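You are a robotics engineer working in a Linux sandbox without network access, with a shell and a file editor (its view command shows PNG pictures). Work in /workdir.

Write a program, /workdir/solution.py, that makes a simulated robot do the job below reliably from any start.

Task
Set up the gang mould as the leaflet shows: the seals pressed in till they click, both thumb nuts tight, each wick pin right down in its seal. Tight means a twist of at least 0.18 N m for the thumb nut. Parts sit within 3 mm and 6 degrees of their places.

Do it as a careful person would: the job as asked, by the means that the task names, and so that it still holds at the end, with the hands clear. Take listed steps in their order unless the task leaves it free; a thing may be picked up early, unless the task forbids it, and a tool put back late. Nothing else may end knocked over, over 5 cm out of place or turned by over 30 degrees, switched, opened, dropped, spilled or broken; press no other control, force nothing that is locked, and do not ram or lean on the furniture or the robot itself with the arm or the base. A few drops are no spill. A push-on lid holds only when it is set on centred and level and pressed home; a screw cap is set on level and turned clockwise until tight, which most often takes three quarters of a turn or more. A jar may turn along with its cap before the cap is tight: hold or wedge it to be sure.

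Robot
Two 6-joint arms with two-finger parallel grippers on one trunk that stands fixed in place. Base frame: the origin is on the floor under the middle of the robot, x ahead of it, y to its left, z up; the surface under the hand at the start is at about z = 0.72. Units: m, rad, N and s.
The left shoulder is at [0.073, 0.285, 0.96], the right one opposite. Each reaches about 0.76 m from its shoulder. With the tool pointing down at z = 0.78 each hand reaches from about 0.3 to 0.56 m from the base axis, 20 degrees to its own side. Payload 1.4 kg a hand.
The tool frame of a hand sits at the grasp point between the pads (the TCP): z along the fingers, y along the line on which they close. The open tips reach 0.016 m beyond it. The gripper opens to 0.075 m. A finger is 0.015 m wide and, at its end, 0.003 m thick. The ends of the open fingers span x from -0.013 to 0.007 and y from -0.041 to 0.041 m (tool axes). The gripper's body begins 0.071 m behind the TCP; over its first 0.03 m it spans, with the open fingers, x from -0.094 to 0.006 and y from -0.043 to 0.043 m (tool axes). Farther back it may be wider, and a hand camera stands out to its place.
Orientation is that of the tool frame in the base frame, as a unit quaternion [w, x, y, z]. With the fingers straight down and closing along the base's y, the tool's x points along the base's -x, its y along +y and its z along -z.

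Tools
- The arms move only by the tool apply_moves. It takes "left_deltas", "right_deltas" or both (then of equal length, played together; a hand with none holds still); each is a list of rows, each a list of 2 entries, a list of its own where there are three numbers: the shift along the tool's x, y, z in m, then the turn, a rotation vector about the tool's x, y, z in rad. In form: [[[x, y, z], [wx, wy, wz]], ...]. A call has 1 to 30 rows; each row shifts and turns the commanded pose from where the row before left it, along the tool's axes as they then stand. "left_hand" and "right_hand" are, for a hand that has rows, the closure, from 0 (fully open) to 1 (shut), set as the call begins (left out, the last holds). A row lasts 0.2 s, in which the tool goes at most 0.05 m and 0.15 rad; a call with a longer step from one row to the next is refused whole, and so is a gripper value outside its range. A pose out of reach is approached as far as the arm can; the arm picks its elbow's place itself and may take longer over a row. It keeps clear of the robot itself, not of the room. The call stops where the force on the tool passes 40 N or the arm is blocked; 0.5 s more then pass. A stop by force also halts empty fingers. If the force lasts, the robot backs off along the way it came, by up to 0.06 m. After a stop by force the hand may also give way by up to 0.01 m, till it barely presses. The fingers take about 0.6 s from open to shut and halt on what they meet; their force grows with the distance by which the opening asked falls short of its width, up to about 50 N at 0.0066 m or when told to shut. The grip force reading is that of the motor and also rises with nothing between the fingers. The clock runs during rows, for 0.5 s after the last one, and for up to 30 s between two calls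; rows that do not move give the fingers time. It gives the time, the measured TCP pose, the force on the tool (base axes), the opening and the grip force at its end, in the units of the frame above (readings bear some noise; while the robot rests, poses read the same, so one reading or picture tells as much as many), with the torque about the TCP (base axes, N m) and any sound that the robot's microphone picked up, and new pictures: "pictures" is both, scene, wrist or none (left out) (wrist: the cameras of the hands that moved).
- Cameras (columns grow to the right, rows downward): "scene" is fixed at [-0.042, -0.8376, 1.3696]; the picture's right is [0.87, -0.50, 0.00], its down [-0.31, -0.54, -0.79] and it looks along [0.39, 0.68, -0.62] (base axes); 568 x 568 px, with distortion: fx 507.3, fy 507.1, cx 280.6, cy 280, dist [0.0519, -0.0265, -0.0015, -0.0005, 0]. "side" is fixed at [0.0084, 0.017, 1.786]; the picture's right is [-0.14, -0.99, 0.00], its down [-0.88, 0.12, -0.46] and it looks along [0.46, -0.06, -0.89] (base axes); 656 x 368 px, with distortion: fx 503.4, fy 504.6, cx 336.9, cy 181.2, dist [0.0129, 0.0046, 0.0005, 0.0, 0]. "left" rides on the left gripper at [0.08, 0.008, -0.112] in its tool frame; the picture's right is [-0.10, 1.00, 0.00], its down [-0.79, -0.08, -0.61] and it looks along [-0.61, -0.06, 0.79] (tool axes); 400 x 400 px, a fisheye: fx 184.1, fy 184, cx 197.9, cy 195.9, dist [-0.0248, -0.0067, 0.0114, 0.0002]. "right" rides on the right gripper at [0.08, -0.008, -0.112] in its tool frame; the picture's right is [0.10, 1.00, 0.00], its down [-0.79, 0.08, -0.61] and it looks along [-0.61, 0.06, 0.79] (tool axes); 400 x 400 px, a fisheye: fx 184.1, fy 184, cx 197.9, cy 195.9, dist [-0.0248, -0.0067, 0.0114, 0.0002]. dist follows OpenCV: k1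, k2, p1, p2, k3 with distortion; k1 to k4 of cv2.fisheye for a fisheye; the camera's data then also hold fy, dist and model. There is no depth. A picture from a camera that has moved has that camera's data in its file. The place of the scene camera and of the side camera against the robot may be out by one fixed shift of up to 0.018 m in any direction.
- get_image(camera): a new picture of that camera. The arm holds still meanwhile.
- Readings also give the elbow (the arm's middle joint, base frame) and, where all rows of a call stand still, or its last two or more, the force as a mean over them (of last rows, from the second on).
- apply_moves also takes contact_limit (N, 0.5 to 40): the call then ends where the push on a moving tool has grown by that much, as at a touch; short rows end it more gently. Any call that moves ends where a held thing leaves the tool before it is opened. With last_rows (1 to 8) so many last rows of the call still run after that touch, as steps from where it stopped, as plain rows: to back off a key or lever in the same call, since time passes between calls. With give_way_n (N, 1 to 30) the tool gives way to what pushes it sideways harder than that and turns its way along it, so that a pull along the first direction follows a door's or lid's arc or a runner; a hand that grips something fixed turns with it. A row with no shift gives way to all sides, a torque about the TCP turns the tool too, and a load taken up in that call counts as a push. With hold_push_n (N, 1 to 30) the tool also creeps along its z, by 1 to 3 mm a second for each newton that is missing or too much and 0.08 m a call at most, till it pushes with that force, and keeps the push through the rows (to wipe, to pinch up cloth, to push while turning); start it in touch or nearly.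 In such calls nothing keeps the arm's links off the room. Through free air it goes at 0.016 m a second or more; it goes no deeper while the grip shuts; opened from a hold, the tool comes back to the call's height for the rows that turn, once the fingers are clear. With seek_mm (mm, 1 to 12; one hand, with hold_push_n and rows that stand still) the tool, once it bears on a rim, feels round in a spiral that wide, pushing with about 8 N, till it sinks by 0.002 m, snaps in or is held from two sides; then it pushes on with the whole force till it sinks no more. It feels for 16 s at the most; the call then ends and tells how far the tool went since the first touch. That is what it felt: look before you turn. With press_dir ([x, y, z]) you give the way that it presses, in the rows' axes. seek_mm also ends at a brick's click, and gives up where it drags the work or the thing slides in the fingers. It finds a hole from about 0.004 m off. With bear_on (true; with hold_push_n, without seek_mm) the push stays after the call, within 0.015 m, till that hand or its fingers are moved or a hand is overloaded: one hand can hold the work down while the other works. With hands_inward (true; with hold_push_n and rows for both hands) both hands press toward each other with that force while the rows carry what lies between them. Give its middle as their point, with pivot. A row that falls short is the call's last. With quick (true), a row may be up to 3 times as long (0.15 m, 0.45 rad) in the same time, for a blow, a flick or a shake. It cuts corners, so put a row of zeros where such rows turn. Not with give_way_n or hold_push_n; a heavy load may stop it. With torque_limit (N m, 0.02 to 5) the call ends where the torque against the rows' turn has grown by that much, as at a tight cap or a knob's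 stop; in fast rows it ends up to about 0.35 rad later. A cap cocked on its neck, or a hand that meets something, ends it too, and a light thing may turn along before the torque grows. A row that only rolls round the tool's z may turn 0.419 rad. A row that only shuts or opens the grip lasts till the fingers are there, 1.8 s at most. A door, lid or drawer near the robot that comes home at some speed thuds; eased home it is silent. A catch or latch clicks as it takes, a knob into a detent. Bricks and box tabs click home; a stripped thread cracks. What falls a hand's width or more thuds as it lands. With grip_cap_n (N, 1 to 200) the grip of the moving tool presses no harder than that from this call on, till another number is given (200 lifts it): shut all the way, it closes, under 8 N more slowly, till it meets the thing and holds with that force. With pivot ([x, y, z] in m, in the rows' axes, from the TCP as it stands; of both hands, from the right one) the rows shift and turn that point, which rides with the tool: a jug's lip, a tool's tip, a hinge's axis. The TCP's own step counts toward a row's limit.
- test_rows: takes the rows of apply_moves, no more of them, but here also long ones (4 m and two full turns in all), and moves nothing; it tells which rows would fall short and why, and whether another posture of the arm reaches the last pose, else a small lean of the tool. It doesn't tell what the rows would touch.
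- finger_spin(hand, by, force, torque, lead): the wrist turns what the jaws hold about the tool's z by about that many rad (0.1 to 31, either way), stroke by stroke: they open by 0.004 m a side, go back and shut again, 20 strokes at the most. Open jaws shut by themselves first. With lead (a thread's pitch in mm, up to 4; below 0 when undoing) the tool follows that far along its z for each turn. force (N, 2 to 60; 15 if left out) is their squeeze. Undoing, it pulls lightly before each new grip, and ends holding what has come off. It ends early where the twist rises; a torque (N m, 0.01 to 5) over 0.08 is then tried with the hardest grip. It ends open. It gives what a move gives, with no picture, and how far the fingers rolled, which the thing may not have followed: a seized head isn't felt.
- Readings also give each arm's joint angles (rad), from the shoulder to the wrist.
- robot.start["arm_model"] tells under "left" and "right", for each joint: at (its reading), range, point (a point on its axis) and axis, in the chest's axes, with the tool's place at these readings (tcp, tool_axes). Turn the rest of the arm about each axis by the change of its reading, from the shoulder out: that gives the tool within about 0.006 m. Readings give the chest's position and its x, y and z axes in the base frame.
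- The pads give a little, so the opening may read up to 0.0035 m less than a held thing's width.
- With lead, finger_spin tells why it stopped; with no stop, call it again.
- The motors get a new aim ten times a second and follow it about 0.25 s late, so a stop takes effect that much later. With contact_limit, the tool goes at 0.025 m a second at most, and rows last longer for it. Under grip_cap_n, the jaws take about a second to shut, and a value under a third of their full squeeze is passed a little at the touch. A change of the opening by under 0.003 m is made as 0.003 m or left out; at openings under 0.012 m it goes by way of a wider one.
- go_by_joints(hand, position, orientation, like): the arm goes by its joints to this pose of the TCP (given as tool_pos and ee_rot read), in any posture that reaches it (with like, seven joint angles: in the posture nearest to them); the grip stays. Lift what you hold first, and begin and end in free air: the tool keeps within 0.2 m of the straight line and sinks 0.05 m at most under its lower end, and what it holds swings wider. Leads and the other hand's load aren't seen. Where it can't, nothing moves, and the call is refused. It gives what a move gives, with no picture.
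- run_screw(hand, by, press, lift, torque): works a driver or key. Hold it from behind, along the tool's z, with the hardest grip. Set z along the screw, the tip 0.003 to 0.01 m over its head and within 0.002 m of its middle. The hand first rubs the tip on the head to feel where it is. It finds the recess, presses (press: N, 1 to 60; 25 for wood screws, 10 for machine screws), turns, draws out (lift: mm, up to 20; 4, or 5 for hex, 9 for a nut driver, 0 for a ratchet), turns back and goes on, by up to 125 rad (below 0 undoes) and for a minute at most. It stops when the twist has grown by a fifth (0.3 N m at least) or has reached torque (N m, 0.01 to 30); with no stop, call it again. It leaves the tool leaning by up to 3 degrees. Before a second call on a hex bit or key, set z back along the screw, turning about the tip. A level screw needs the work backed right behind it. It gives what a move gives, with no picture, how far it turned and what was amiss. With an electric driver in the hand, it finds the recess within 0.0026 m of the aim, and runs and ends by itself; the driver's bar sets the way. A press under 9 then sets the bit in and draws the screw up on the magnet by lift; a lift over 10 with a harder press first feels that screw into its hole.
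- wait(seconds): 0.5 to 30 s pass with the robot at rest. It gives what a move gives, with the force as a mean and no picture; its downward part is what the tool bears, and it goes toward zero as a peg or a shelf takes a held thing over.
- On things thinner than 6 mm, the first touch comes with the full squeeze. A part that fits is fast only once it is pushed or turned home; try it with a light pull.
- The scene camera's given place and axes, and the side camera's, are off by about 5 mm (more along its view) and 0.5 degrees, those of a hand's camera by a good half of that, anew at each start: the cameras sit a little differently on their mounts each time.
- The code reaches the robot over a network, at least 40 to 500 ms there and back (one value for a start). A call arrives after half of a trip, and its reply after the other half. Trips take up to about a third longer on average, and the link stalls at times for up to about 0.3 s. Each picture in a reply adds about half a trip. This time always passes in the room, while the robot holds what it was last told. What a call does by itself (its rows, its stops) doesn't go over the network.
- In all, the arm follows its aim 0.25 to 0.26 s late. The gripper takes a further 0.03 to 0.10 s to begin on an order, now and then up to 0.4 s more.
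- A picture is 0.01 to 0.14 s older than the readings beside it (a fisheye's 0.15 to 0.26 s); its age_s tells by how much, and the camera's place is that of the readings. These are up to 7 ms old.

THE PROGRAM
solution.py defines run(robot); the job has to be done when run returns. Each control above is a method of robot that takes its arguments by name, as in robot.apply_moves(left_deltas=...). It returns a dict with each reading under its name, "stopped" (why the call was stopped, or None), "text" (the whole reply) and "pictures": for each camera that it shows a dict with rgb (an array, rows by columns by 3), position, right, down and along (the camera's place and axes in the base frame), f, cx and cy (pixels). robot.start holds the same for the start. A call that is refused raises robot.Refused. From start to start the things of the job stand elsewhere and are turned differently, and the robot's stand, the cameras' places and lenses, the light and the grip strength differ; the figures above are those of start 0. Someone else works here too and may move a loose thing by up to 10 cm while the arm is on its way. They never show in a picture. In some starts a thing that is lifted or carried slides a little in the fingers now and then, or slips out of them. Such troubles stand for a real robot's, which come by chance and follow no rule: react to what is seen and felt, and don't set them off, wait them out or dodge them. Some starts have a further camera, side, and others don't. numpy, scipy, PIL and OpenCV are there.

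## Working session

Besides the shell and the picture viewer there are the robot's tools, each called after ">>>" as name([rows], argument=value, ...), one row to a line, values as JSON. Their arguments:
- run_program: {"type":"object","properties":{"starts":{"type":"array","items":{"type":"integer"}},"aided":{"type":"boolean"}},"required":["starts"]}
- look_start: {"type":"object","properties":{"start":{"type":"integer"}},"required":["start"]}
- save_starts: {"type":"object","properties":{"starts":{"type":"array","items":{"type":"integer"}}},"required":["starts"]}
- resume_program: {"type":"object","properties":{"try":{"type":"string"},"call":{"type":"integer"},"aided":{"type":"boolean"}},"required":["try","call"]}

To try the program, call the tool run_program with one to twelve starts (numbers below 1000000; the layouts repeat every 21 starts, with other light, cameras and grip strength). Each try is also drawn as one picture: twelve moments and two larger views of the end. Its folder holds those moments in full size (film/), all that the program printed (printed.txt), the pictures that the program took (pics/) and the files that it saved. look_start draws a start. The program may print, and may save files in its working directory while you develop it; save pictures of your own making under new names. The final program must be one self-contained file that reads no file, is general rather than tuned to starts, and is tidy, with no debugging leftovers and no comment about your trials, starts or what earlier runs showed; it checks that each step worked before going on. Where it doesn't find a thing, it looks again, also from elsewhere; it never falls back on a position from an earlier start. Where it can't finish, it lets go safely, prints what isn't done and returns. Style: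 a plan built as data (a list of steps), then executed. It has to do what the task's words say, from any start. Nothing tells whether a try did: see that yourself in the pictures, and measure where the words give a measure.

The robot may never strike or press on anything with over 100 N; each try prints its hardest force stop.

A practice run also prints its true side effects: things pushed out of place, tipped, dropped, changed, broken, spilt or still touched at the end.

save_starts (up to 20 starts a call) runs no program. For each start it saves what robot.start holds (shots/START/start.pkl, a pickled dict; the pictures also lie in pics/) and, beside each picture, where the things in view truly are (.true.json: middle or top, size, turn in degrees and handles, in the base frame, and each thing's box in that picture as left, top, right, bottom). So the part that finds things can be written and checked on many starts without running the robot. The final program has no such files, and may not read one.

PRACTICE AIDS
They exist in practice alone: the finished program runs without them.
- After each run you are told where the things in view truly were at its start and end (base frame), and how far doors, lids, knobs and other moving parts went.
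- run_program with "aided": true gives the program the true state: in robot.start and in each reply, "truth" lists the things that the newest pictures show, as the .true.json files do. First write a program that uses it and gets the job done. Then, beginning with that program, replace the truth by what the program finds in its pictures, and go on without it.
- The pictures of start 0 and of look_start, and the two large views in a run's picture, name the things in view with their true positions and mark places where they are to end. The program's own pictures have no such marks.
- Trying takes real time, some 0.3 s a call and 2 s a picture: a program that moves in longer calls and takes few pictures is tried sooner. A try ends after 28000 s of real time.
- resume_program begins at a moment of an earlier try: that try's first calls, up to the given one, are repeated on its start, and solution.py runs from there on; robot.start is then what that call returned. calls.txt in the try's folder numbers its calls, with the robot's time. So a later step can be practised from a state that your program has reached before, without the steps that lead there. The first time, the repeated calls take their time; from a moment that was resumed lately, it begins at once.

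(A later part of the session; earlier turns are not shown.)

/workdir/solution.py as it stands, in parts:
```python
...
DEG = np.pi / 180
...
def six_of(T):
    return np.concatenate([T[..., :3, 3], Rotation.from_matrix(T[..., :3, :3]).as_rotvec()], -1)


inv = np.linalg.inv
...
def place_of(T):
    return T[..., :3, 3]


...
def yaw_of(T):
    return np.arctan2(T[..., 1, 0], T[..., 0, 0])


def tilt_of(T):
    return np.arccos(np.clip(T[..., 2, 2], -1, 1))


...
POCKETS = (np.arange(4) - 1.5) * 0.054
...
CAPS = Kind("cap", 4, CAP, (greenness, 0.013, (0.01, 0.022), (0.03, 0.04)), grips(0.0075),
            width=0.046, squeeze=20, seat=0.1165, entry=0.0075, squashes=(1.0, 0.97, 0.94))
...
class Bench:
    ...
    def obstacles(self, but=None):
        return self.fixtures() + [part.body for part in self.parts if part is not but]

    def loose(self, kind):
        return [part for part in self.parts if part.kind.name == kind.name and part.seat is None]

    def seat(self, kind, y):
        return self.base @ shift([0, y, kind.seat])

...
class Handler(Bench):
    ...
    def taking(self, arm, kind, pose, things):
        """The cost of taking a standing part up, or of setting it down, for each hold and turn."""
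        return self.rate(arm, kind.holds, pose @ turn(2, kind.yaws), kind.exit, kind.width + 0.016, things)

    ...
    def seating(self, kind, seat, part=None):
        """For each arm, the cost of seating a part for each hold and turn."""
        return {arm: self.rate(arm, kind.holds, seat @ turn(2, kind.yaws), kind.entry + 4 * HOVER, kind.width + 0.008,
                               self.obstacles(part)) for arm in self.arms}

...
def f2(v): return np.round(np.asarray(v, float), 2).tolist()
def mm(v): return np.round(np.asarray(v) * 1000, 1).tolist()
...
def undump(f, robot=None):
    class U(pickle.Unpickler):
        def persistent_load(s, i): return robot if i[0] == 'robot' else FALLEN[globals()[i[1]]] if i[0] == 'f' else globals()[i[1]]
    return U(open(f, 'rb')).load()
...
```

>>> run_program(starts=[127,128,130,131,132,133,136,140,142,143,144,145], aided=true)

```text
start 127: the program ran to its end; ended at 1625 s after 759 calls; force stops 0; side effects: none; picture: runs/028_start127/film.png
truly, at the start (base frame, m): mould tube middle [0.413, 0.264, 0.772], turned -55.0 degrees; centring cap middle [0.586, -0.282, 0.729], turned 101.0 degrees; wick pin middle [0.509, -0.216, 0.797], turned -90.0 degrees; mould tube middle [0.399, 0.441, 0.772], turned -148.0 degrees; centring cap middle [0.25, -0.288, 0.729], turned 110.0 degrees; wick pin middle [0.509, -0.262, 0.797], turned -90.0 degrees; mould tube middle [0.562, 0.31, 0.772], turned -7.0 degrees; centring cap middle [0.294, -0.377, 0.729], turned 172.0 degrees; wick pin middle [0.51, -0.307, 0.797], turned -90.0 degrees; mould tube middle [0.649, 0.331, 0.772], turned 164.0 degrees; centring cap middle [0.509, -0.067, 0.729], turned 101.0 degrees; wick pin middle [0.511, -0.354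, 0.797], turned -90.0 degrees; clamp plate middle [0.29, 0.015, 0.736], turned -90.0 degrees; tip seal middle [0.228, 0.292, 0.729], turned -25.0 degrees; tip seal middle [0.241, 0.425, 0.729], turned 43.0 degrees; tip seal middle [0.337, 0.209, 0.729], turned -93.0 degrees
truly, at the end (base frame, m): mould tube middle [0.425, -0.066, 0.792], turned -95.0 degrees; centring cap middle [0.425, -0.065, 0.846], turned -124.0 degrees; wick pin middle [0.425, 0.042, 0.808], turned -62.0 degrees; mould tube middle [0.425, -0.012, 0.792], turned 91.0 degrees; centring cap middle [0.425, -0.011, 0.846], turned -29.0 degrees; wick pin middle [0.425, 0.095, 0.808], turned -43.0 degrees; mould tube middle [0.425, 0.042, 0.792], turned -107.0 degrees; centring cap middle [0.425, 0.042, 0.846], turned -56.0 degrees; wick pin middle [0.425, -0.011, 0.808], turned -52.0 degrees; mould tube middle [0.425, 0.096, 0.792], turned 115.0 degrees; centring cap middle [0.425, 0.095, 0.846], turned 154.0 degrees; wick pin middle [0.425, -0.065, 0.808], turned -52.0 degrees; clamp plate middle [0.425, 0.014, 0.82], turned -90.0 degrees; tip seal middle [0.425, 0.096, 0.741], turned -134.0 degrees; tip seal middle [0.425, -0.012, 0.741], turned 43.0 degrees; tip seal middle [0.425, -0.066, 0.741], turned 57.0 degrees
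Could not yet stand tube 2 on its seal: the left arm stopped: stopped in row 5 (left hand): the held thing left the tool; the commanded pose is now the measured one.
Could not yet stand tube 2 on its seal: the left arm stopped: stopped in row 4 (left hand): the held thing left the tool; the commanded pose is now the measured one.

start 128: the program ran to its end; ended at 1401 s after 716 calls; force stops 0; side effects: none; picture: runs/028_start128/film.png
truly, at the start (base frame, m): mould tube middle [0.487, 0.451, 0.772], turned -102.0 degrees; centring cap middle [0.321, -0.049, 0.729], turned 83.0 degrees; wick pin middle [0.609, -0.216, 0.797], turned -90.0 degrees; mould tube middle [0.622, 0.249, 0.772], turned 61.0 degrees; centring cap middle [0.387, -0.374, 0.729], turned 105.0 degrees; wick pin middle [0.609, -0.262, 0.797], turned -90.0 degrees; mould tube middle [0.34, 0.42, 0.772], turned -29.0 degrees; centring cap middle [0.382, -0.197, 0.729], turned -160.0 degrees; wick pin middle [0.61, -0.307, 0.797], turned -90.0 degrees; mould tube middle [0.63, 0.389, 0.772], turned -48.0 degrees; centring cap middle [0.536, -0.41, 0.729], turned -87.0 degrees; wick pin middle [0.611, -0.354, 0.797], turned -90.0 degrees; clamp plate middle [0.39, 0.015, 0.736], turned -90.0 degrees; tip seal middle [0.32, 0.188, 0.729], turned -23.0 degrees; tip seal middle [0.328, 0.274, 0.729], turned -129.0 degrees; tip seal middle [0.524, 0.249, 0.729], turned -99.0 degrees
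truly, at the end (base frame, m): mould tube middle [0.525, -0.066, 0.792], turned 177.0 degrees; centring cap middle [0.525, 0.097, 0.846], turned 109.0 degrees; wick pin middle [0.524, -0.067, 0.808], turned -71.0 degrees; mould tube middle [0.525, 0.042, 0.792], turned 19.0 degrees; centring cap middle [0.524, -0.012, 0.846], turned 174.0 degrees; wick pin middle [0.524, -0.012, 0.808], turned -62.0 degrees; mould tube middle [0.524, -0.012, 0.792], turned -121.0 degrees; centring cap middle [0.525, 0.043, 0.846], turned -141.0 degrees; wick pin middle [0.525, 0.043, 0.808], turned -52.0 degrees; mould tube middle [0.524, 0.096, 0.792], turned -110.0 degrees; centring cap middle [0.524, -0.067, 0.846], turned 2.0 degrees; wick pin middle [0.525, 0.097, 0.808], turned -53.0 degrees; clamp plate middle [0.524, 0.015, 0.82], turned -90.0 degrees; tip seal middle [0.525, -0.012, 0.741], turned -54.0 degrees; tip seal middle [0.525, 0.096, 0.741], turned 109.0 degrees; tip seal middle [0.525, 0.042, 0.741], turned -122.0 degrees
Could not yet lay the clamp plate over the tubes: the plate does not go into its place.

start 130: the program ran to its end; ended at 1283 s after 644 calls; force stops 0; side effects: none; picture: runs/028_start130/film.png
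truly, at the start (base frame, m): mould tube middle [0.516, 0.188, 0.772], turned -53.0 degrees; centring cap middle [0.369, -0.335, 0.729], turned -173.0 degrees; wick pin middle [0.609, -0.266, 0.797], turned -90.0 degrees; mould tube middle [0.532, 0.356, 0.772], turned -93.0 degrees; centring cap middle [0.332, -0.263, 0.729], turned 112.0 degrees; wick pin middle [0.609, -0.312, 0.797], turned -90.0 degrees; mould tube middle [0.607, 0.281, 0.772], turned 161.0 degrees; centring cap middle [0.394, -0.408, 0.729], turned 91.0 degrees; wick pin middle [0.61, -0.357, 0.797], turned -90.0 degrees; mould tube middle [0.524, 0.269, 0.772], turned 43.0 degrees; centring cap middle [0.708, -0.3, 0.729], turned -41.0 degrees; wick pin middle [0.611, -0.404, 0.797], turned -90.0 degrees; clamp plate middle [0.39, -0.035, 0.736], turned -90.0 degrees; tip seal middle [0.341, 0.218, 0.729], turned -58.0 degrees; tip seal middle [0.397, 0.346, 0.729], turned 10.0 degrees; tip seal middle [0.407, 0.174, 0.729], turned 91.0 degrees
truly, at the end (base frame, m): mould tube middle [0.524, -0.008, 0.792], turned -88.0 degrees; centring cap middle [0.523, -0.008, 0.846], turned -92.0 degrees; wick pin middle [0.525, 0.045, 0.808], turned -53.0 degrees; mould tube middle [0.525, -0.116, 0.792], turned -142.0 degrees; centring cap middle [0.524, -0.062, 0.846], turned 122.0 degrees; wick pin middle [0.524, -0.008, 0.808], turned -61.0 degrees; mould tube middle [0.525, 0.046, 0.792], turned 112.0 degrees; centring cap middle [0.525, 0.045, 0.846], turned 162.0 degrees; wick pin middle [0.524, -0.062, 0.808], turned -52.0 degrees; mould tube middle [0.524, -0.062, 0.792], turned -7.0 degrees; centring cap middle [0.524, -0.116, 0.846], turned 30.0 degrees; wick pin middle [0.524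, -0.116, 0.808], turned -62.0 degrees; clamp plate middle [0.525, -0.035, 0.82], turned -90.0 degrees; tip seal middle [0.525, 0.046, 0.741], turned 173.0 degrees; tip seal middle [0.525, -0.008, 0.741], turned -30.0 degrees; tip seal middle [0.525, -0.116, 0.741], turned -18.0 degrees

start 131: the program ran to its end; ended at 1955 s after 942 calls; force stops 0; side effects: none; picture: runs/028_start131/film.png
truly, at the start (base frame, m): mould tube middle [0.313, 0.32, 0.772], turned -6.0 degrees; centring cap middle [0.209, 0.007, 0.729], turned -64.0 degrees; wick pin middle [0.509, -0.216, 0.797], turned -90.0 degrees; mould tube middle [0.62, 0.327, 0.772], turned 43.0 degrees; centring cap middle [0.392, -0.415, 0.729], turned -99.0 degrees; wick pin middle [0.509, -0.262, 0.797], turned -90.0 degrees; mould tube middle [0.541, 0.254, 0.772], turned 22.0 degrees; centring cap middle [0.586, -0.296, 0.729], turned -82.0 degrees; wick pin middle [0.51, -0.307, 0.797], turned -90.0 degrees; mould tube middle [0.49, 0.366, 0.772], turned 179.0 degrees; centring cap middle [0.251, -0.407, 0.729], turned 135.0 degrees; wick pin middle [0.511, -0.354, 0.797], turned -90.0 degrees; clamp plate middle [0.29, 0.015, 0.736], turned -90.0 degrees; tip seal middle [0.274, 0.225, 0.729], turned -71.0 degrees; tip seal middle [0.282, 0.388, 0.729], turned -28.0 degrees; tip seal middle [0.47, 0.222, 0.729], turned 122.0 degrees
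truly, at the end (base frame, m): mould tube middle [0.425, -0.012, 0.792], turned -85.0 degrees; centring cap middle [0.425, -0.066, 0.846], turned -77.0 degrees; wick pin middle [0.424, 0.041, 0.808], turned -61.0 degrees; mould tube middle [0.425, 0.096, 0.792], turned -15.0 degrees; centring cap middle [0.426, 0.096, 0.846], turned -25.0 degrees; wick pin middle [0.425, -0.066, 0.808], turned -61.0 degrees; mould tube middle [0.425, 0.042, 0.792], turned -31.0 degrees; centring cap middle [0.425, -0.012, 0.846], turned 50.0 degrees; wick pin middle [0.425, -0.012, 0.808], turned -52.0 degrees; mould tube middle [0.425, -0.066, 0.792], turned 121.0 degrees; centring cap middle [0.424, 0.041, 0.846], turned 158.0 degrees; wick pin middle [0.426, 0.096, 0.808], turned -31.0 degrees; clamp plate middle [0.425, 0.015, 0.82], turned -90.0 degrees; tip seal middle [0.425, -0.066, 0.741], turned 48.0 degrees; tip seal middle [0.425, 0.042, 0.741], turned -151.0 degrees; tip seal middle [0.425, 0.096, 0.741], turned 123.0 degrees
Could not yet set cap 4 on its tube: the right arm stopped: right hand out of reach, approached as far as the arm can.
Could not yet set cap 4 on its tube: the cap is not where it was.
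Could not yet set cap 4 on its tube: the cap is not where it seemed to be.
Could not yet set cap 4 on its tube: the cap is not where it seemed to be.
Could not yet set cap 4 on its tube: the cap is not where it seemed to be.
Could not yet set cap 4 on its tube: the cap is not where it was.

start 132: the program ran to its end; ended at 1614 s after 766 calls; force stops 0; side effects: none; picture: runs/028_start132/film.png
truly, at the start (base frame, m): mould tube middle [0.525, 0.241, 0.772], turned 93.0 degrees; centring cap middle [0.329, -0.359, 0.729], turned -65.0 degrees; wick pin middle [0.559, -0.216, 0.797], turned -90.0 degrees; mould tube middle [0.524, 0.321, 0.772], turned -110.0 degrees; centring cap middle [0.318, -0.236, 0.729], turned 54.0 degrees; wick pin middle [0.559, -0.262, 0.797], turned -90.0 degrees; mould tube middle [0.259, 0.102, 0.772], turned -44.0 degrees; centring cap middle [0.734, -0.274, 0.729], turned 19.0 degrees; wick pin middle [0.56, -0.307, 0.797], turned -90.0 degrees; mould tube middle [0.298, 0.386, 0.772], turned -60.0 degrees; centring cap middle [0.272, -0.042, 0.729], turned 3.0 degrees; wick pin middle [0.561, -0.354, 0.797], turned -90.0 degrees; clamp plate middle [0.34, 0.015, 0.736], turned -90.0 degrees; tip seal middle [0.295, 0.245, 0.729], turned -111.0 degrees; tip seal middle [0.38, 0.368, 0.729], turned -90.0 degrees; tip seal middle [0.369, 0.241, 0.729], turned 173.0 degrees
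truly, at the end (base frame, m): mould tube middle [0.475, 0.042, 0.792], turned 45.0 degrees; centring cap middle [0.474, 0.042, 0.846], turned 37.0 degrees; wick pin middle [0.474, 0.042, 0.808], turned -60.0 degrees; mould tube middle [0.475, -0.013, 0.792], turned -169.0 degrees; centring cap middle [0.474, -0.013, 0.846], turned 35.0 degrees; wick pin middle [0.474, 0.095, 0.808], turned -53.0 degrees; mould tube middle [0.475, -0.066, 0.792], turned -50.0 degrees; centring cap middle [0.474, -0.066, 0.846], turned -168.0 degrees; wick pin middle [0.474, -0.013, 0.808], turned -62.0 degrees; mould tube middle [0.475, 0.096, 0.792], turned -157.0 degrees; centring cap middle [0.474, 0.096, 0.846], turned 39.0 degrees; wick pin middle [0.475, -0.067, 0.808], turned -67.0 degrees; clamp plate middle [0.475, 0.015, 0.82], turned -90.0 degrees; tip seal middle [0.475, 0.042, 0.741], turned -89.0 degrees; tip seal middle [0.475, 0.096, 0.741], turned -168.0 degrees; tip seal middle [0.475, -0.012, 0.741], turned 157.0 degrees
Could not yet set cap 3 on its tube: the cap is not where it was.
Could not yet set cap 4 on its tube: the cap is not where it was.

start 133: the program ran to its end; ended at 2345 s after 929 calls; force stops 0; side effects: none; picture: runs/028_start133/film.png
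truly, at the start (base frame, m): mould tube middle [0.338, 0.165, 0.772], turned -9.0 degrees; centring cap middle [0.693, -0.425, 0.729], turned -2.0 degrees; wick pin middle [0.559, -0.366, 0.797], turned -90.0 degrees; mould tube middle [0.515, 0.102, 0.772], turned 178.0 degrees; centring cap middle [0.29, -0.46, 0.729], turned -66.0 degrees; wick pin middle [0.559, -0.412, 0.797], turned -90.0 degrees; mould tube middle [0.512, 0.204, 0.772], turned 42.0 degrees; centring cap middle [0.403, -0.399, 0.729], turned 177.0 degrees; wick pin middle [0.56, -0.457, 0.797], turned -90.0 degrees; mould tube middle [0.734, 0.166, 0.772], turned 91.0 degrees; centring cap middle [0.441, -0.541, 0.729], turned 176.0 degrees; wick pin middle [0.561, -0.504, 0.797], turned -90.0 degrees; clamp plate middle [0.34, -0.135, 0.736], turned -90.0 degrees; tip seal middle [0.295, 0.098, 0.729], turned -22.0 degrees; tip seal middle [0.399, 0.318, 0.729], turned -179.0 degrees; tip seal middle [0.416, 0.116, 0.729], turned -78.0 degrees
truly, at the end (base frame, m): mould tube middle [0.475, -0.216, 0.792], turned -62.0 degrees; centring cap middle [0.693, -0.425, 0.729], turned -2.0 degrees; wick pin middle [0.506, -0.347, 0.725], turned 177.0 degrees; mould tube middle [0.474, -0.162, 0.792], turned -164.0 degrees; centring cap middle [0.528, -0.598, 0.729], turned -60.0 degrees; wick pin middle [0.559, -0.412, 0.797], turned -89.0 degrees; mould tube middle [0.474, -0.108, 0.792], turned 26.0 degrees; centring cap middle [0.403, -0.399, 0.729], turned 177.0 degrees; wick pin middle [0.561, -0.457, 0.797], turned -90.0 degrees; mould tube middle [0.474, -0.054, 0.792], turned 80.0 degrees; centring cap middle [0.441, -0.541, 0.729], turned 176.0 degrees; wick pin middle [0.559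, -0.504, 0.797], turned -89.0 degrees; clamp plate middle [0.475, -0.136, 0.82], turned -90.0 degrees; tip seal middle [0.475, -0.216, 0.741], turned 66.0 degrees; tip seal middle [0.475, -0.108, 0.741], turned 139.0 degrees; tip seal middle [0.475, -0.162, 0.741], turned -118.0 degrees
Could not yet stand tube 3 on its seal: the left hand cannot reach.
Could not yet stand tube 3 on its seal: the left hand cannot reach.
Could not yet set cap 1 on its tube: no hand can bring a cap to its place.
Could not yet set cap 1 on its tube: no hand can bring a cap to its place.
Could not yet set cap 1 on its tube: no hand can bring a cap to its place.
Could not yet set cap 1 on its tube: no hand can bring a cap to its place.
Could not yet set cap 1 on its tube: no hand can bring a cap to its place.
Could not yet set cap 1 on its tube: no hand can bring a cap to its place.
Could not yet set cap 1 on its tube: no hand can bring a cap to its place.
Could not yet set cap 1 on its tube: there is no place to put the pin down.
Could not yet set cap 1 on its tube: no hand can bring a cap to its place.
Could not yet set cap 1 on its tube: no hand can bring a cap to its place.
Stopping: could not set cap 1 on its tube. Not done: set cap 1 on its tube; set cap 2 on its tube; set cap 3 on its tube; set cap 4 on its tube; push wick pin 1 down into its seal; push wick pin 2 down into its seal; push wick pin 3 down into its seal; push wick pin 4 down into its seal.

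start 136: the program ran to its end; ended at 1538 s after 749 calls; force stops 0; side effects: none; picture: runs/028_start136/film.png
truly, at the start (base frame, m): mould tube middle [0.354, -0.032, 0.772], turned 93.0 degrees; centring cap middle [0.465, -0.401, 0.729], turned 177.0 degrees; wick pin middle [0.659, -0.316, 0.797], turned -90.0 degrees; mould tube middle [0.529, 0.338, 0.772], turned 36.0 degrees; centring cap middle [0.354, -0.102, 0.729], turned -27.0 degrees; wick pin middle [0.659, -0.362, 0.797], turned -90.0 degrees; mould tube middle [0.647, 0.321, 0.772], turned -2.0 degrees; centring cap middle [0.466, -0.313, 0.729], turned 128.0 degrees; wick pin middle [0.66, -0.407, 0.797], turned -90.0 degrees; mould tube middle [0.637, 0.155, 0.772], turned -143.0 degrees; centring cap middle [0.446, -0.518, 0.729], turned -41.0 degrees; wick pin middle [0.661, -0.454, 0.797], turned -90.0 degrees; clamp plate middle [0.44, -0.085, 0.736], turned -90.0 degrees; tip seal middle [0.406, 0.118, 0.729], turned -67.0 degrees; tip seal middle [0.386, 0.276, 0.729], turned -130.0 degrees; tip seal middle [0.507, 0.154, 0.729], turned -84.0 degrees
truly, at the end (base frame, m): mould tube middle [0.574, -0.166, 0.792], turned 63.0 degrees; centring cap middle [0.574, -0.113, 0.846], turned -134.0 degrees; wick pin middle [0.574, -0.005, 0.808], turned -53.0 degrees; mould tube middle [0.574, -0.112, 0.792], turned -14.0 degrees; centring cap middle [0.575, -0.058, 0.846], turned -27.0 degrees; wick pin middle [0.575, -0.058, 0.808], turned -61.0 degrees; mould tube middle [0.574, -0.058, 0.792], turned -42.0 degrees; centring cap middle [0.574, -0.005, 0.846], turned 157.0 degrees; wick pin middle [0.574, -0.113, 0.808], turned -62.0 degrees; mould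 tube middle [0.575, -0.004, 0.792], turned -173.0 degrees; centring cap middle [0.574, -0.166, 0.846], turned 76.0 degrees; wick pin middle [0.574, -0.166, 0.808], turned -63.0 degrees; clamp plate middle [0.575, -0.085, 0.82], turned -90.0 degrees; tip seal middle [0.575, -0.166, 0.741], turned -46.0 degrees; tip seal middle [0.575, -0.004, 0.741], turned -94.0 degrees; tip seal middle [0.575, -0.112, 0.741], turned -91.0 degrees
Could not yet set cap 1 on its tube: the cap is not where it was.

start 140: the program ran to its end; ended at 1512 s after 784 calls; force stops 0; side effects: none; picture: runs/028_start140/film.png
truly, at the start (base frame, m): mould tube middle [0.715, 0.287, 0.772], turned -177.0 degrees; centring cap middle [0.453, -0.224, 0.729], turned -115.0 degrees; wick pin middle [0.609, -0.216, 0.797], turned -90.0 degrees; mould tube middle [0.531, 0.415, 0.772], turned -49.0 degrees; centring cap middle [0.369, -0.256, 0.729], turned -126.0 degrees; wick pin middle [0.609, -0.262, 0.797], turned -90.0 degrees; mould tube middle [0.59, 0.248, 0.772], turned 101.0 degrees; centring cap middle [0.305, 0.005, 0.729], turned -145.0 degrees; wick pin middle [0.61, -0.307, 0.797], turned -90.0 degrees; mould tube middle [0.541, 0.341, 0.772], turned -178.0 degrees; centring cap middle [0.706, -0.286, 0.729], turned 140.0 degrees; wick pin middle [0.611, -0.354, 0.797], turned -90.0 degrees; clamp plate middle [0.39, 0.015, 0.736], turned -90.0 degrees; tip seal middle [0.38, 0.25, 0.729], turned -82.0 degrees; tip seal middle [0.401, 0.416, 0.729], turned 170.0 degrees; tip seal middle [0.464, 0.231, 0.729], turned -62.0 degrees
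truly, at the end (base frame, m): mould tube middle [0.525, 0.096, 0.792], turned 153.0 degrees; centring cap middle [0.525, 0.042, 0.846], turned -73.0 degrees; wick pin middle [0.524, 0.042, 0.808], turned -59.0 degrees; mould tube middle [0.525, -0.066, 0.792], turned -99.0 degrees; centring cap middle [0.524, -0.011, 0.846], turned -98.0 degrees; wick pin middle [0.526, 0.097, 0.808], turned -50.0 degrees; mould tube middle [0.525, 0.042, 0.792], turned 50.0 degrees; centring cap middle [0.526, 0.097, 0.846], turned -115.0 degrees; wick pin middle [0.524, -0.011, 0.808], turned -60.0 degrees; mould tube middle [0.525, -0.012, 0.792], turned 142.0 degrees; centring cap middle [0.524, -0.066, 0.846], turned 111.0 degrees; wick pin middle [0.524, -0.066, 0.808], turned -59.0 degrees; clamp plate middle [0.525, 0.015, 0.82], turned -90.0 degrees; tip seal middle [0.525, 0.042, 0.741], turned -103.0 degrees; tip seal middle [0.525, -0.012, 0.741], turned 120.0 degrees; tip seal middle [0.525, 0.096, 0.741], turned -107.0 degrees
Could not yet press seal 4 in till it clicks: the seal is not where it was.
Could not yet set cap 4 on its tube: the cap is not where it was.

start 142: the program ran to its end; ended at 1254 s after 655 calls; force stops 0; side effects: none; picture: runs/028_start142/film.png
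truly, at the start (base frame, m): mould tube middle [0.511, 0.43, 0.772], turned 109.0 degrees; centring cap middle [0.313, -0.326, 0.729], turned -28.0 degrees; wick pin middle [0.509, -0.216, 0.797], turned -90.0 degrees; mould tube middle [0.388, 0.427, 0.772], turned 107.0 degrees; centring cap middle [0.281, -0.221, 0.729], turned 87.0 degrees; wick pin middle [0.509, -0.262, 0.797], turned -90.0 degrees; mould tube middle [0.586, 0.359, 0.772], turned -175.0 degrees; centring cap middle [0.546, -0.454, 0.729], turned 54.0 degrees; wick pin middle [0.51, -0.307, 0.797], turned -90.0 degrees; mould tube middle [0.443, 0.281, 0.772], turned 1.0 degrees; centring cap middle [0.687, -0.262, 0.729], turned -27.0 degrees; wick pin middle [0.511, -0.354, 0.797], turned -90.0 degrees; clamp plate middle [0.29, 0.015, 0.736], turned -90.0 degrees; tip seal middle [0.279, 0.231, 0.729], turned -150.0 degrees; tip seal middle [0.231, 0.345, 0.729], turned -123.0 degrees; tip seal middle [0.394, 0.212, 0.729], turned -91.0 degrees
truly, at the end (base frame, m): mould tube middle [0.425, 0.042, 0.792], turned 17.0 degrees; centring cap middle [0.426, -0.012, 0.846], turned 73.0 degrees; wick pin middle [0.425, -0.066, 0.808], turned -72.0 degrees; mould tube middle [0.425, -0.066, 0.792], turned 45.0 degrees; centring cap middle [0.425, 0.096, 0.846], turned 128.0 degrees; wick pin middle [0.426, -0.012, 0.808], turned -62.0 degrees; mould tube middle [0.425, 0.096, 0.792], turned 111.0 degrees; centring cap middle [0.425, 0.042, 0.846], turned 123.0 degrees; wick pin middle [0.425, 0.041, 0.808], turned -52.0 degrees; mould tube middle [0.425, -0.012, 0.792], turned -73.0 degrees; centring cap middle [0.426, -0.066, 0.846], turned -16.0 degrees; wick pin middle [0.425, 0.096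, 0.808], turned -42.0 degrees; clamp plate middle [0.425, 0.015, 0.82], turned -90.0 degrees; tip seal middle [0.425, -0.066, 0.741], turned -122.0 degrees; tip seal middle [0.425, 0.042, 0.741], turned -75.0 degrees; tip seal middle [0.425, 0.096, 0.741], turned 12.0 degrees
Could not yet press seal 1 in till it clicks: the seal is not where it was.

start 143: the program ran to its end; ended at 1528 s after 729 calls; force stops 0; side effects: none; picture: runs/028_start143/film.png
truly, at the start (base frame, m): mould tube middle [0.538, 0.187, 0.772], turned -33.0 degrees; centring cap middle [0.401, -0.24, 0.729], turned 159.0 degrees; wick pin middle [0.609, -0.266, 0.797], turned -90.0 degrees; mould tube middle [0.464, 0.36, 0.772], turned 112.0 degrees; centring cap middle [0.342, -0.451, 0.729], turned -94.0 degrees; wick pin middle [0.609, -0.312, 0.797], turned -90.0 degrees; mould tube middle [0.663, 0.26, 0.772], turned -6.0 degrees; centring cap middle [0.718, -0.297, 0.729], turned -77.0 degrees; wick pin middle [0.61, -0.357, 0.797], turned -90.0 degrees; mould tube middle [0.546, 0.281, 0.772], turned -4.0 degrees; centring cap middle [0.557, -0.465, 0.729], turned -77.0 degrees; wick pin middle [0.611, -0.404, 0.797], turned -90.0 degrees; clamp plate middle [0.39, -0.035, 0.736], turned -90.0 degrees; tip seal middle [0.327, 0.217, 0.729], turned 119.0 degrees; tip seal middle [0.337, 0.322, 0.729], turned -108.0 degrees; tip seal middle [0.425, 0.184, 0.729], turned -92.0 degrees
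truly, at the end (base frame, m): mould tube middle [0.525, -0.008, 0.792], turned -62.0 degrees; centring cap middle [0.524, -0.061, 0.846], turned 168.0 degrees; wick pin middle [0.524, 0.047, 0.808], turned -51.0 degrees; mould tube middle [0.524, -0.116, 0.792], turned 63.0 degrees; centring cap middle [0.525, 0.047, 0.846], turned 5.0 degrees; wick pin middle [0.524, -0.008, 0.808], turned -60.0 degrees; mould tube middle [0.524, 0.046, 0.792], turned -55.0 degrees; centring cap middle [0.524, -0.116, 0.846], turned -5.0 degrees; wick pin middle [0.524, -0.061, 0.808], turned -51.0 degrees; mould tube middle [0.525, -0.062, 0.792], turned -43.0 degrees; centring cap middle [0.524, -0.008, 0.846], turned 13.0 degrees; wick pin middle [0.524, -0.116, 0.808], turned -61.0 degrees; clamp plate middle [0.524, -0.035, 0.82], turned -90.0 degrees; tip seal middle [0.525, -0.008, 0.741], turned 136.0 degrees; tip seal middle [0.525, 0.046, 0.741], turned 151.0 degrees; tip seal middle [0.525, -0.116, 0.741], turned -134.0 degrees
Could not yet set cap 1 on its tube: the cap is not where it was.

start 144: the program ran to its end; ended at 1555 s after 716 calls; force stops 0; side effects: none; picture: runs/028_start144/film.png
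truly, at the start (base frame, m): mould tube middle [0.518, 0.136, 0.772], turned -96.0 degrees; centring cap middle [0.29, -0.345, 0.729], turned -64.0 degrees; wick pin middle [0.559, -0.316, 0.797], turned -90.0 degrees; mould tube middle [0.502, 0.264, 0.772], turned -109.0 degrees; centring cap middle [0.473, -0.474, 0.729], turned 54.0 degrees; wick pin middle [0.559, -0.362, 0.797], turned -90.0 degrees; mould tube middle [0.467, 0.346, 0.772], turned 3.0 degrees; centring cap middle [0.658, -0.426, 0.729], turned 15.0 degrees; wick pin middle [0.56, -0.407, 0.797], turned -90.0 degrees; mould tube middle [0.676, 0.211, 0.772], turned 68.0 degrees; centring cap middle [0.284, -0.485, 0.729], turned 56.0 degrees; wick pin middle [0.561, -0.454, 0.797], turned -90.0 degrees; clamp plate middle [0.34, -0.085, 0.736], turned -90.0 degrees; tip seal middle [0.295, 0.133, 0.729], turned -106.0 degrees; tip seal middle [0.399, 0.275, 0.729], turned 102.0 degrees; tip seal middle [0.41, 0.135, 0.729], turned -90.0 degrees
truly, at the end (base frame, m): mould tube middle [0.474, -0.166, 0.792], turned -136.0 degrees; centring cap middle [0.473, -0.058, 0.846], turned 54.0 degrees; wick pin middle [0.473, -0.004, 0.808], turned -50.0 degrees; mould tube middle [0.474, -0.058, 0.792], turned -158.0 degrees; centring cap middle [0.474, -0.112, 0.846], turned -178.0 degrees; wick pin middle [0.473, -0.058, 0.808], turned -50.0 degrees; mould tube middle [0.474, -0.112, 0.792], turned -45.0 degrees; centring cap middle [0.473, -0.167, 0.846], turned 41.0 degrees; wick pin middle [0.474, -0.112, 0.808], turned -60.0 degrees; mould tube middle [0.474, -0.004, 0.792], turned 1.0 degrees; centring cap middle [0.473, -0.004, 0.846], turned 151.0 degrees; wick pin middle [0.474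, -0.167, 0.808], turned -50.0 degrees; clamp plate middle [0.475, -0.085, 0.82], turned -90.0 degrees; tip seal middle [0.475, -0.166, 0.741], turned -46.0 degrees; tip seal middle [0.475, -0.058, 0.741], turned 82.0 degrees; tip seal middle [0.475, -0.004, 0.741], turned -121.0 degrees
Could not yet stand tube 4 on its seal: the left arm stopped: stopped in row 5 (left hand): the held thing left the tool; the commanded pose is now the measured one.
Could not yet stand tube 4 on its seal: the tube is not where it was.

start 145: the program ran to its end; ended at 2011 s after 803 calls; force stops 0; side effects: none; picture: runs/028_start145/film.png
truly, at the start (base frame, m): mould tube middle [0.297, 0.158, 0.772], turned 76.0 degrees; centring cap middle [0.646, -0.4, 0.729], turned 166.0 degrees; wick pin middle [0.559, -0.366, 0.797], turned -90.0 degrees; mould tube middle [0.509, 0.103, 0.772], turned -60.0 degrees; centring cap middle [0.26, -0.309, 0.729], turned 61.0 degrees; wick pin middle [0.559, -0.412, 0.797], turned -90.0 degrees; mould tube middle [0.617, 0.15, 0.772], turned 51.0 degrees; centring cap middle [0.474, -0.487, 0.729], turned 137.0 degrees; wick pin middle [0.56, -0.457, 0.797], turned -90.0 degrees; mould tube middle [0.444, 0.26, 0.772], turned 129.0 degrees; centring cap middle [0.301, -0.557, 0.729], turned 24.0 degrees; wick pin middle [0.561, -0.504, 0.797], turned -90.0 degrees; clamp plate middle [0.34, -0.135, 0.736], turned -90.0 degrees; tip seal middle [0.267, 0.045, 0.729], turned -85.0 degrees; tip seal middle [0.354, 0.259, 0.729], turned 106.0 degrees; tip seal middle [0.381, 0.09, 0.729], turned -109.0 degrees
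truly, at the end (base frame, m): mould tube middle [0.475, -0.216, 0.792], turned 26.0 degrees; centring cap middle [0.474, -0.217, 0.846], turned 155.0 degrees; wick pin middle [0.474, -0.054, 0.808], turned -58.0 degrees; mould tube middle [0.475, -0.162, 0.792], turned -163.0 degrees; centring cap middle [0.475, -0.163, 0.846], turned -39.0 degrees; wick pin middle [0.474, -0.108, 0.808], turned -51.0 degrees; mould tube middle [0.474, -0.054, 0.792], turned 21.0 degrees; centring cap middle [0.474, -0.108, 0.846], turned -172.0 degrees; wick pin middle [0.474, -0.163, 0.808], turned -61.0 degrees; mould tube middle [0.475, -0.108, 0.792], turned 86.0 degrees; centring cap middle [0.474, -0.054, 0.846], turned 97.0 degrees; wick pin middle [0.474, -0.217, 0.808], turned -51.0 degrees; clamp plate middle [0.475, -0.136, 0.82], turned -90.0 degrees; tip seal middle [0.475, -0.162, 0.741], turned -146.0 degrees; tip seal middle [0.475, -0.108, 0.741], turned 125.0 degrees; tip seal middle [0.475, -0.216, 0.741], turned -107.0 degrees
Could not yet stand tube 2 on its seal: the right arm stopped: stopped in row 7 (right hand): the held thing left the tool; the commanded pose is now the measured one.
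Could not yet stand tube 2 on its seal: the left arm stopped: stopped in row 6 (left hand): the held thing left the tool; the commanded pose is now the measured one.
```

```bash
cd /workdir && cp -r s s_028; grep -nE "^(move|inspect|TROUBLE|drag|out|==)|locate cap|found cap|lying|!" runs/028_start133/notes.txt | cut -c1-200 | sed -n 12,90p
```

```text
42:   ! 56 heard: snap
47:== ck 60 t 127.4 press_seal
48:move seal right [0.57, 20.0, 60.0, 17.91] [418.3, 128.6, 720.0] True
67:   ! 84 heard: snap
72:== ck 88 t 181.7 press_seal
73:move seal left [0.99, 30.0, 0.0, -42.09] [408.5, 330.7, 720.0] True
92:   ! 112 heard: snap
97:== ck 116 t 236.0 press_seal
98:move seal left [1.93, 35.0, -60.0, 7.91] [316.8, 247.9, 720.0] True
118:   ! 138 heard: snap
123:== ck 142 t 287.2 press_seal
124:move tube right [0.47, 20.0, 60.0, 7.91] [342.9, 179.6, 720.0] True
141:== ck 164 t 333.9 stand_tube
142:move tube right [1.28, 35.0, 40.0, 57.91] [516.5, 111.0, 720.0] True
161:== ck 188 t 382.5 stand_tube
162:move tube left [1.18, 30.0, -10.0, -52.09] [517.1, 212.0, 720.0] True
186:TROUBLE 218 stand tube 3 on its seal the left hand cannot reach
187:TROUBLE 221 stand tube 3 on its seal the left hand cannot reach
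192:move tube left [1.41, 35.0, -10.0, -22.09] [512.1, 211.4, 722.2] True
209:== ck 253 t 505.8 stand_tube
210:move tube left [3.0, 55.0, -10.0, -22.09] [734.6, 166.5, 720.0] True
227:== ck 274 t 549.5 stand_tube
228:move plate right [0.21, 0.0, 0.0, -2.09] [334.0, -120.0, 732.0] True
250:== ck 303 t 606.9 lay_plate
251:move nut right [0.25, 0.0, -80.0, 17.91] [397.5, -324.7, 720.0] True
288:   ! 365 stopped in row 12 (right hand): the held thing left the tool; the commanded pose is now the measured one
290:   ! 369 stopped in row 4 (right hand): the torque grew by the amount asked; the commanded pose is now the measured one
292:   ! 373 stopped in row 4 (right hand): the torque grew by the amount asked; the commanded pose is now the measured one
296:== ck 376 t 813.4 fasten_nut
297:move nut right [1.39, 0.0, -120.0, 147.91] [477.0, -340.7, 720.0] True
340:   ! 459 stopped in row 4 (right hand): the torque grew by the amount asked; the commanded pose is now the measured one
342:   ! 463 stopped in row 4 (right hand): the torque grew by the amount asked; the commanded pose is now the measured one
346:== ck 466 t 1058.6 fasten_nut
347:drag [0.68, 25.0, -10.0, -30.0] [543.7, -357.5, 724.0] [[-269.5, -19.3, 0.0], [-269.5, -140.0, 0.0], [-45.0, -150.0, 0.0]]
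361:   locate cap 55 0.85 [-0.8, 2.9, 0.2]
374:TROUBLE 499 set cap 1 on its tube no hand can bring a cap to its place
375:drag [0.8, 25.0, 30.0, -30.0] [544.1, -358.2, 721.8] [[-40.0, -151.4, 0.0], [-40.0, -151.4, 0.0], [-45.0, -151.4, 0.0]]
389:   locate cap 55 0.93 [-0.9, -3.3, 0.2]
410:TROUBLE 545 set cap 1 on its tube no hand can bring a cap to its place
411:drag [0.79, 25.0, -40.0, -30.0] [543.0, -403.5, 724.0] [[-41.1, -151.3, 0.0], [-41.1, -151.3, 0.0], [-45.0, -151.3, 0.0]]
425:   locate cap 56 0.95 [-0.7, -1.0, 0.0]
438:TROUBLE 581 set cap 1 on its tube no hand can bring a cap to its place
439:drag [0.93, 25.0, 10.0, -30.0] [542.2, -448.5, 724.0] [[-41.4, -151.6, 0.0], [-41.4, -151.6, 0.0], [-45.0, -151.6, 0.0]]
453:   locate cap 56 0.91 [-0.8, -1.6, 0.0]
466:TROUBLE 618 set cap 1 on its tube no hand can bring a cap to its place
467:drag [0.94, 25.0, -70.0, -30.0] [546.2, -358.1, 720.8] [[-40.8, -153.8, 0.0], [-40.8, -153.8, 0.0], [-45.0, -153.8, 0.0]]
481:   locate cap 54 0.93 [-0.4, -1.0, 0.0]
494:TROUBLE 655 set cap 1 on its tube no hand can bring a cap to its place
495:drag [0.98, 25.0, -20.0, -30.0] [542.4, -497.1, 724.0] [[-42.6, -155.9, 0.0], [-42.6, -155.9, 0.0], [-45.0, -155.9, 0.0]]
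509:   locate cap 54 0.91 [-0.6, -0.0, 0.3]
531:TROUBLE 702 set cap 1 on its tube no hand can bring a cap to its place
532:drag [1.08, 30.0, -60.0, -50.0] [542.9, -497.0, 721.9] [[-39.3, -160.5, 0.0], [-39.3, -160.5, 0.0], [-45.0, -160.5, 0.0]]
546:   locate cap 55 0.91 [-1.3, 0.4, -0.4]
574:TROUBLE 755 set cap 1 on its tube no hand can bring a cap to its place
575:drag [1.25, 25.0, 50.0, -40.0] [548.8, -361.6, 720.2] [[-41.9, -161.8, 0.0], [-41.9, -161.8, 0.0], [-45.0, -161.8, 0.0]]
592:   locate cap 54 0.91 [-7.9, 5.4, -0.3]
647:TROUBLE 838 set cap 1 on its tube there is no place to put the pin down
650:drag [1.51, 30.0, -40.0, -40.0] [542.0, -499.4, 721.8] [[-40.1, -163.1, 0.0], [-40.1, -163.1, 0.0], [-45.0, -163.1, 0.0]]
664:   locate cap 55 0.91 [-2.3, 0.9, -0.1]
679:TROUBLE 884 set cap 1 on its tube no hand can bring a cap to its place
680:drag [1.59, 30.0, -80.0, -10.0] [539.7, -448.8, 723.8] [[-42.0, -163.4, 0.0], [-42.0, -163.4, 0.0], [-45.0, -163.4, 0.0]]
694:   locate cap 55 0.93 [1.3, 0.5, 0.1]
709:TROUBLE 924 set cap 1 on its tube no hand can bring a cap to its place
```

View /workdir/runs/028_start133/film.png

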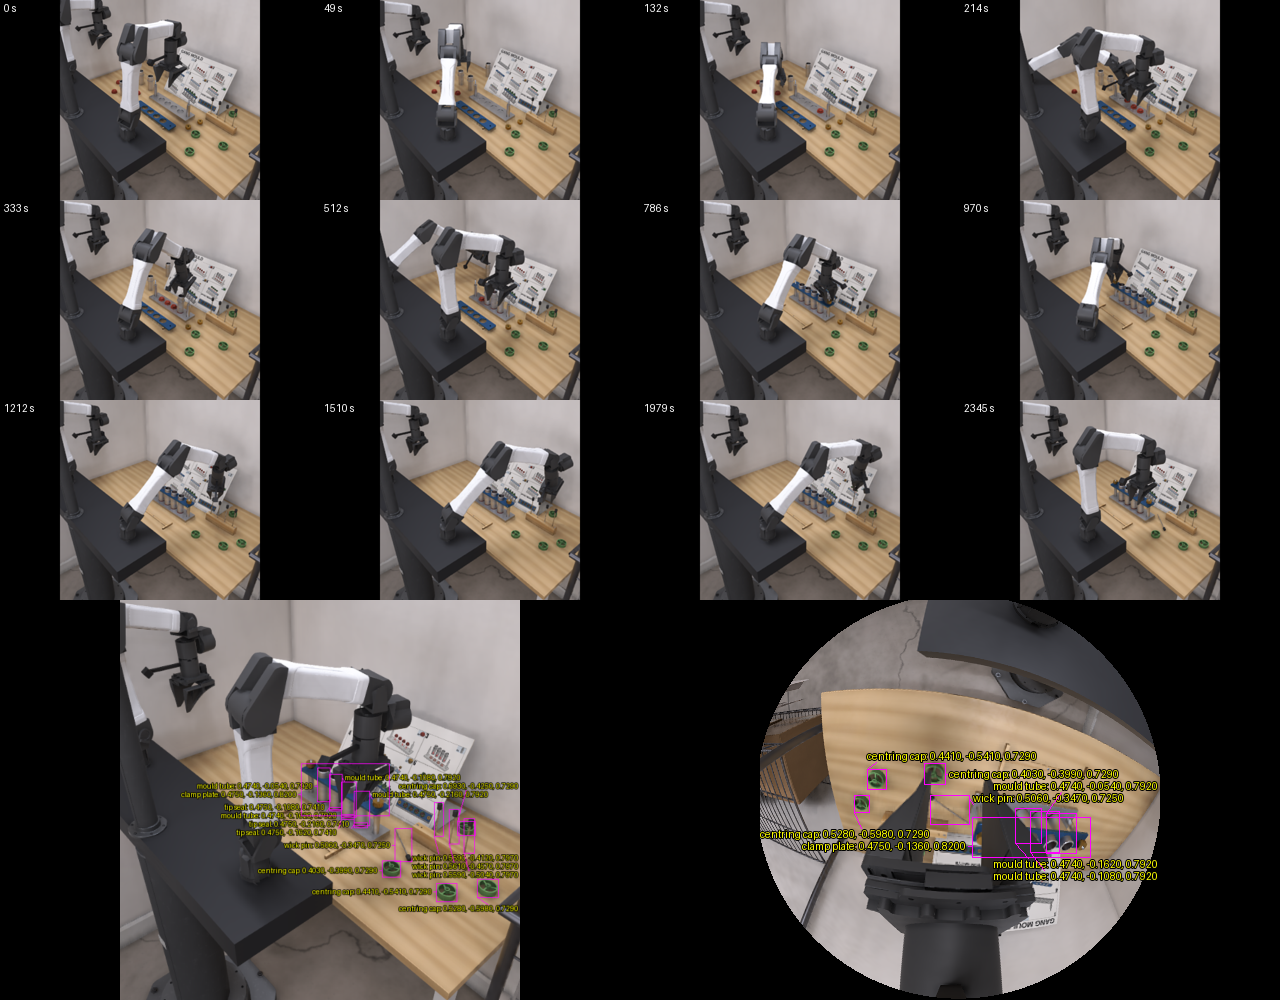

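```bash
cd /workdir && cat > tmp/ck.py <<'E'
import sys,glob,os,numpy as np
D='/workdir/tmp/rpck'; os.makedirs(D,exist_ok=True); os.chdir(D)
exec(open('/workdir/solution.py').read())
np.set_printoptions(precision=3,suppress=True,linewidth=200)
def note(*a): pass
def loadck(run,call):
    f=glob.glob('/workdir/runs/%s/ck/%04d_*'%(run,call))[0]; return undump(f)[1]
E
cat > tmp/q2.py <<'E'
exec(open('/workdir/tmp/ck.py').read())
job=loadck('028_start133',466)
for p in job.parts: print(p.kind.name,mm(place_of(p.pose)),f2(tilt_of(p.pose)/DEG),p.seat is not None,p.seated)
print('base',mm(place_of(job.base)),yaw_of(job.base)/DEG,'leaflet',mm(six_of(inv(job.base)@job.leaflet)),'rack',mm(six_of(inv(job.base)@job.rack)))
for y in POCKETS:
    s=job.seating(CAPS,job.seat(CAPS,y)); print(y,{a.side:s[a].min() for a in job.arms})
for a in job.arms: print(a.errors, mm(six_of(a.nearby)), len(a.setbacks))
for c in job.loose(CAPS): print({a.side:job.taking(a,CAPS,c.pose,job.obstacles(c)).min() for a in job.arms})
E
python3 tmp/q2.py; sed -n 162,192p runs/028_start133/notes.txt | cut -c1-200
```

```text
plate [468.0, -124.3, 816.0] 0.0 True True
pin [542.4, -497.1, 724.0] 0.0 False False
pin [542.2, -448.5, 724.0] 0.0 False False
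pin [543.0, -403.5, 724.0] 0.0 False False
pin [543.7, -357.5, 724.0] 0.0 False False
tube [468.9, -97.3, 740.0] 0.0 True True
tube [467.0, -151.3, 740.0] 0.0 True True
tube [465.0, -205.3, 740.0] 0.0 True True
tube [470.9, -43.4, 740.0] 0.0 True True
seal [470.9, -43.4, 732.0] 0.0 True True
seal [467.0, -151.3, 732.0] 0.0 True True
seal [465.0, -205.3, 732.0] 0.0 True True
seal [468.9, -97.3, 732.0] 0.0 True True
cap [272.5, -445.3, 720.0] 0.0 False False
cap [420.8, -530.9, 720.0] 0.0 False False
cap [387.1, -384.6, 720.0] 0.0 False False
cap [677.5, -420.3, 720.0] 0.57 False False
nut [462.9, -264.2, 824.0] 0.0 True True
nut [473.1, 15.6, 824.0] 0.0 True True
base [468.0, -124.3, 720.0] -2.089044527523572 leaflet [114.0, -27.0, -0.0, -4.6, 523.6, 17.1] rack [85.0, -298.8, 0.0, 0.0, -0.0, 36.5]
-0.081 {'left': np.float64(1.5014571067742484), 'right': np.float64(0.10413823489832398)}
-0.027 {'left': np.float64(1.2205492229111734), 'right': np.float64(0.10895688902642321)}
0.027 {'left': np.float64(0.8917492791146405), 'right': np.float64(0.13895657493913666)}
0.081 {'left': np.float64(0.634857613183233), 'right': np.float64(0.19748527510854372)}
[-0.028 -0.009  0.004 -0.031  0.013  0.014  0.044  0.003  0.078  0.003  0.022  0.002  0.    -0.    -0.003  0.    -0.005  0.   ] [0.0, 0.0, 0.0, 0.0, 0.0, 0.0] 2
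[-0.027 -0.024  0.01   0.044 -0.033  0.054  0.028  0.003  0.077 -0.001  0.03  -0.006 -0.     0.    -0.002 -0.    -0.005 -0.001] [-9.6, -1.9, 4.1, -1.0, 10.1, 2.6] 0
{'left': np.float64(inf), 'right': np.float64(0.06141195215944125)}
{'left': np.float64(inf), 'right': np.float64(0.07742638655424391)}
{'left': np.float64(inf), 'right': np.float64(0.05140898848340686)}
{'left': np.float64(inf), 'right': np.float64(inf)}
move tube left [1.18, 30.0, -10.0, -52.09] [517.1, 212.0, 720.0] True
   look 191 (200, 0.94, [0.5, -0.8, 3.1])
   locate tube 156 0.88 [-0.6, 1.0, 1.2]
   look 193 (102, 0.99, [-0.3, -0.1, 0.9])
   locate tube 156 0.83 [-0.5, 1.3, 1.0]
   settle 2 [-0.7, 0.1, -0.5]
   gripped 36.7 58.4
   look 199 (101, 0.97, [0.2, 1.2, -0.7])
   hold 120 0.89 [0.4, -0.1, -0.4, 7.8, -6.1, -4.4] 36.7 tip [-1.3, 0.0, 84.6]
   look 202 (295, 0.92, [-1.5, -0.3, -0.8])
   hold 120 0.97 [0.4, 0.1, -0.7, -2.1, -1.5, 1.2] 36.7 tip [-0.7, 0.1, 84.5]
   over [-0.7, -2.7, 4.3] [2.2, -6.2, -2.5]
   over [-0.2, -0.4, 4.0] [-1.6, -0.5, 2.0]
   at [-4.8, 4.9, -9.8] [14.4, -21.8] [-9.2, 8.4, -1.7] 36.4 need -4.5
   over [-1.5, -2.1, 1.0] [-5.6, -2.4, 2.8]
   over [0.7, -0.8, 1.6] [-2.1, -0.7, 3.7]
   at [-3.8, -0.4, 0.2] [11.1, 3.3] [8.9, -8.6, 2.7] 36.4 need -4.5
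   over [-2.4, 0.1, -3.7] [-2.8, 3.2, -0.2]
   over [0.9, 2.2, -1.8] [0.1, 5.1, 3.3]
   over [0.6, 1.7, -1.4] [5.9, 3.0, 2.1]
   over [-0.7, 1.6, -2.9] [0.6, 5.3, 1.6]
   at [-5.1, 4.5, -8.2] [14.6, -20.4] [3.5, -1.9, -0.5] 36.4 need -4.5
   look 218 (283, 0.93, [-0.7, -0.3, 0.2])
   hold 120 0.84 [-0.5, 0.1, 0.4, -4.5, -65.0, 2.2] 36.4 tip [-0.0, 0.1, 84.1]
TROUBLE 218 stand tube 3 on its seal the left hand cannot reach
TROUBLE 221 stand tube 3 on its seal the left hand cannot reach
   look 225 (118, 0.86, [-0.0, -1.2, 3.2])
   hold 121 0.88 [-0.1, -0.1, 0.4, -2.1, -0.7, 1.0] 36.4 tip [-0.7, -0.1, 84.3]
   press 2.8 0.0 14.4 42.6 [-0.34, 0.07, 1.0]
   let go 20.0 [50.0, 50.0, 50.0, 50.0, 50.0, 50.0]
move tube left [1.41, 35.0, -10.0, -22.09] [512.1, 211.4, 722.2] True
```

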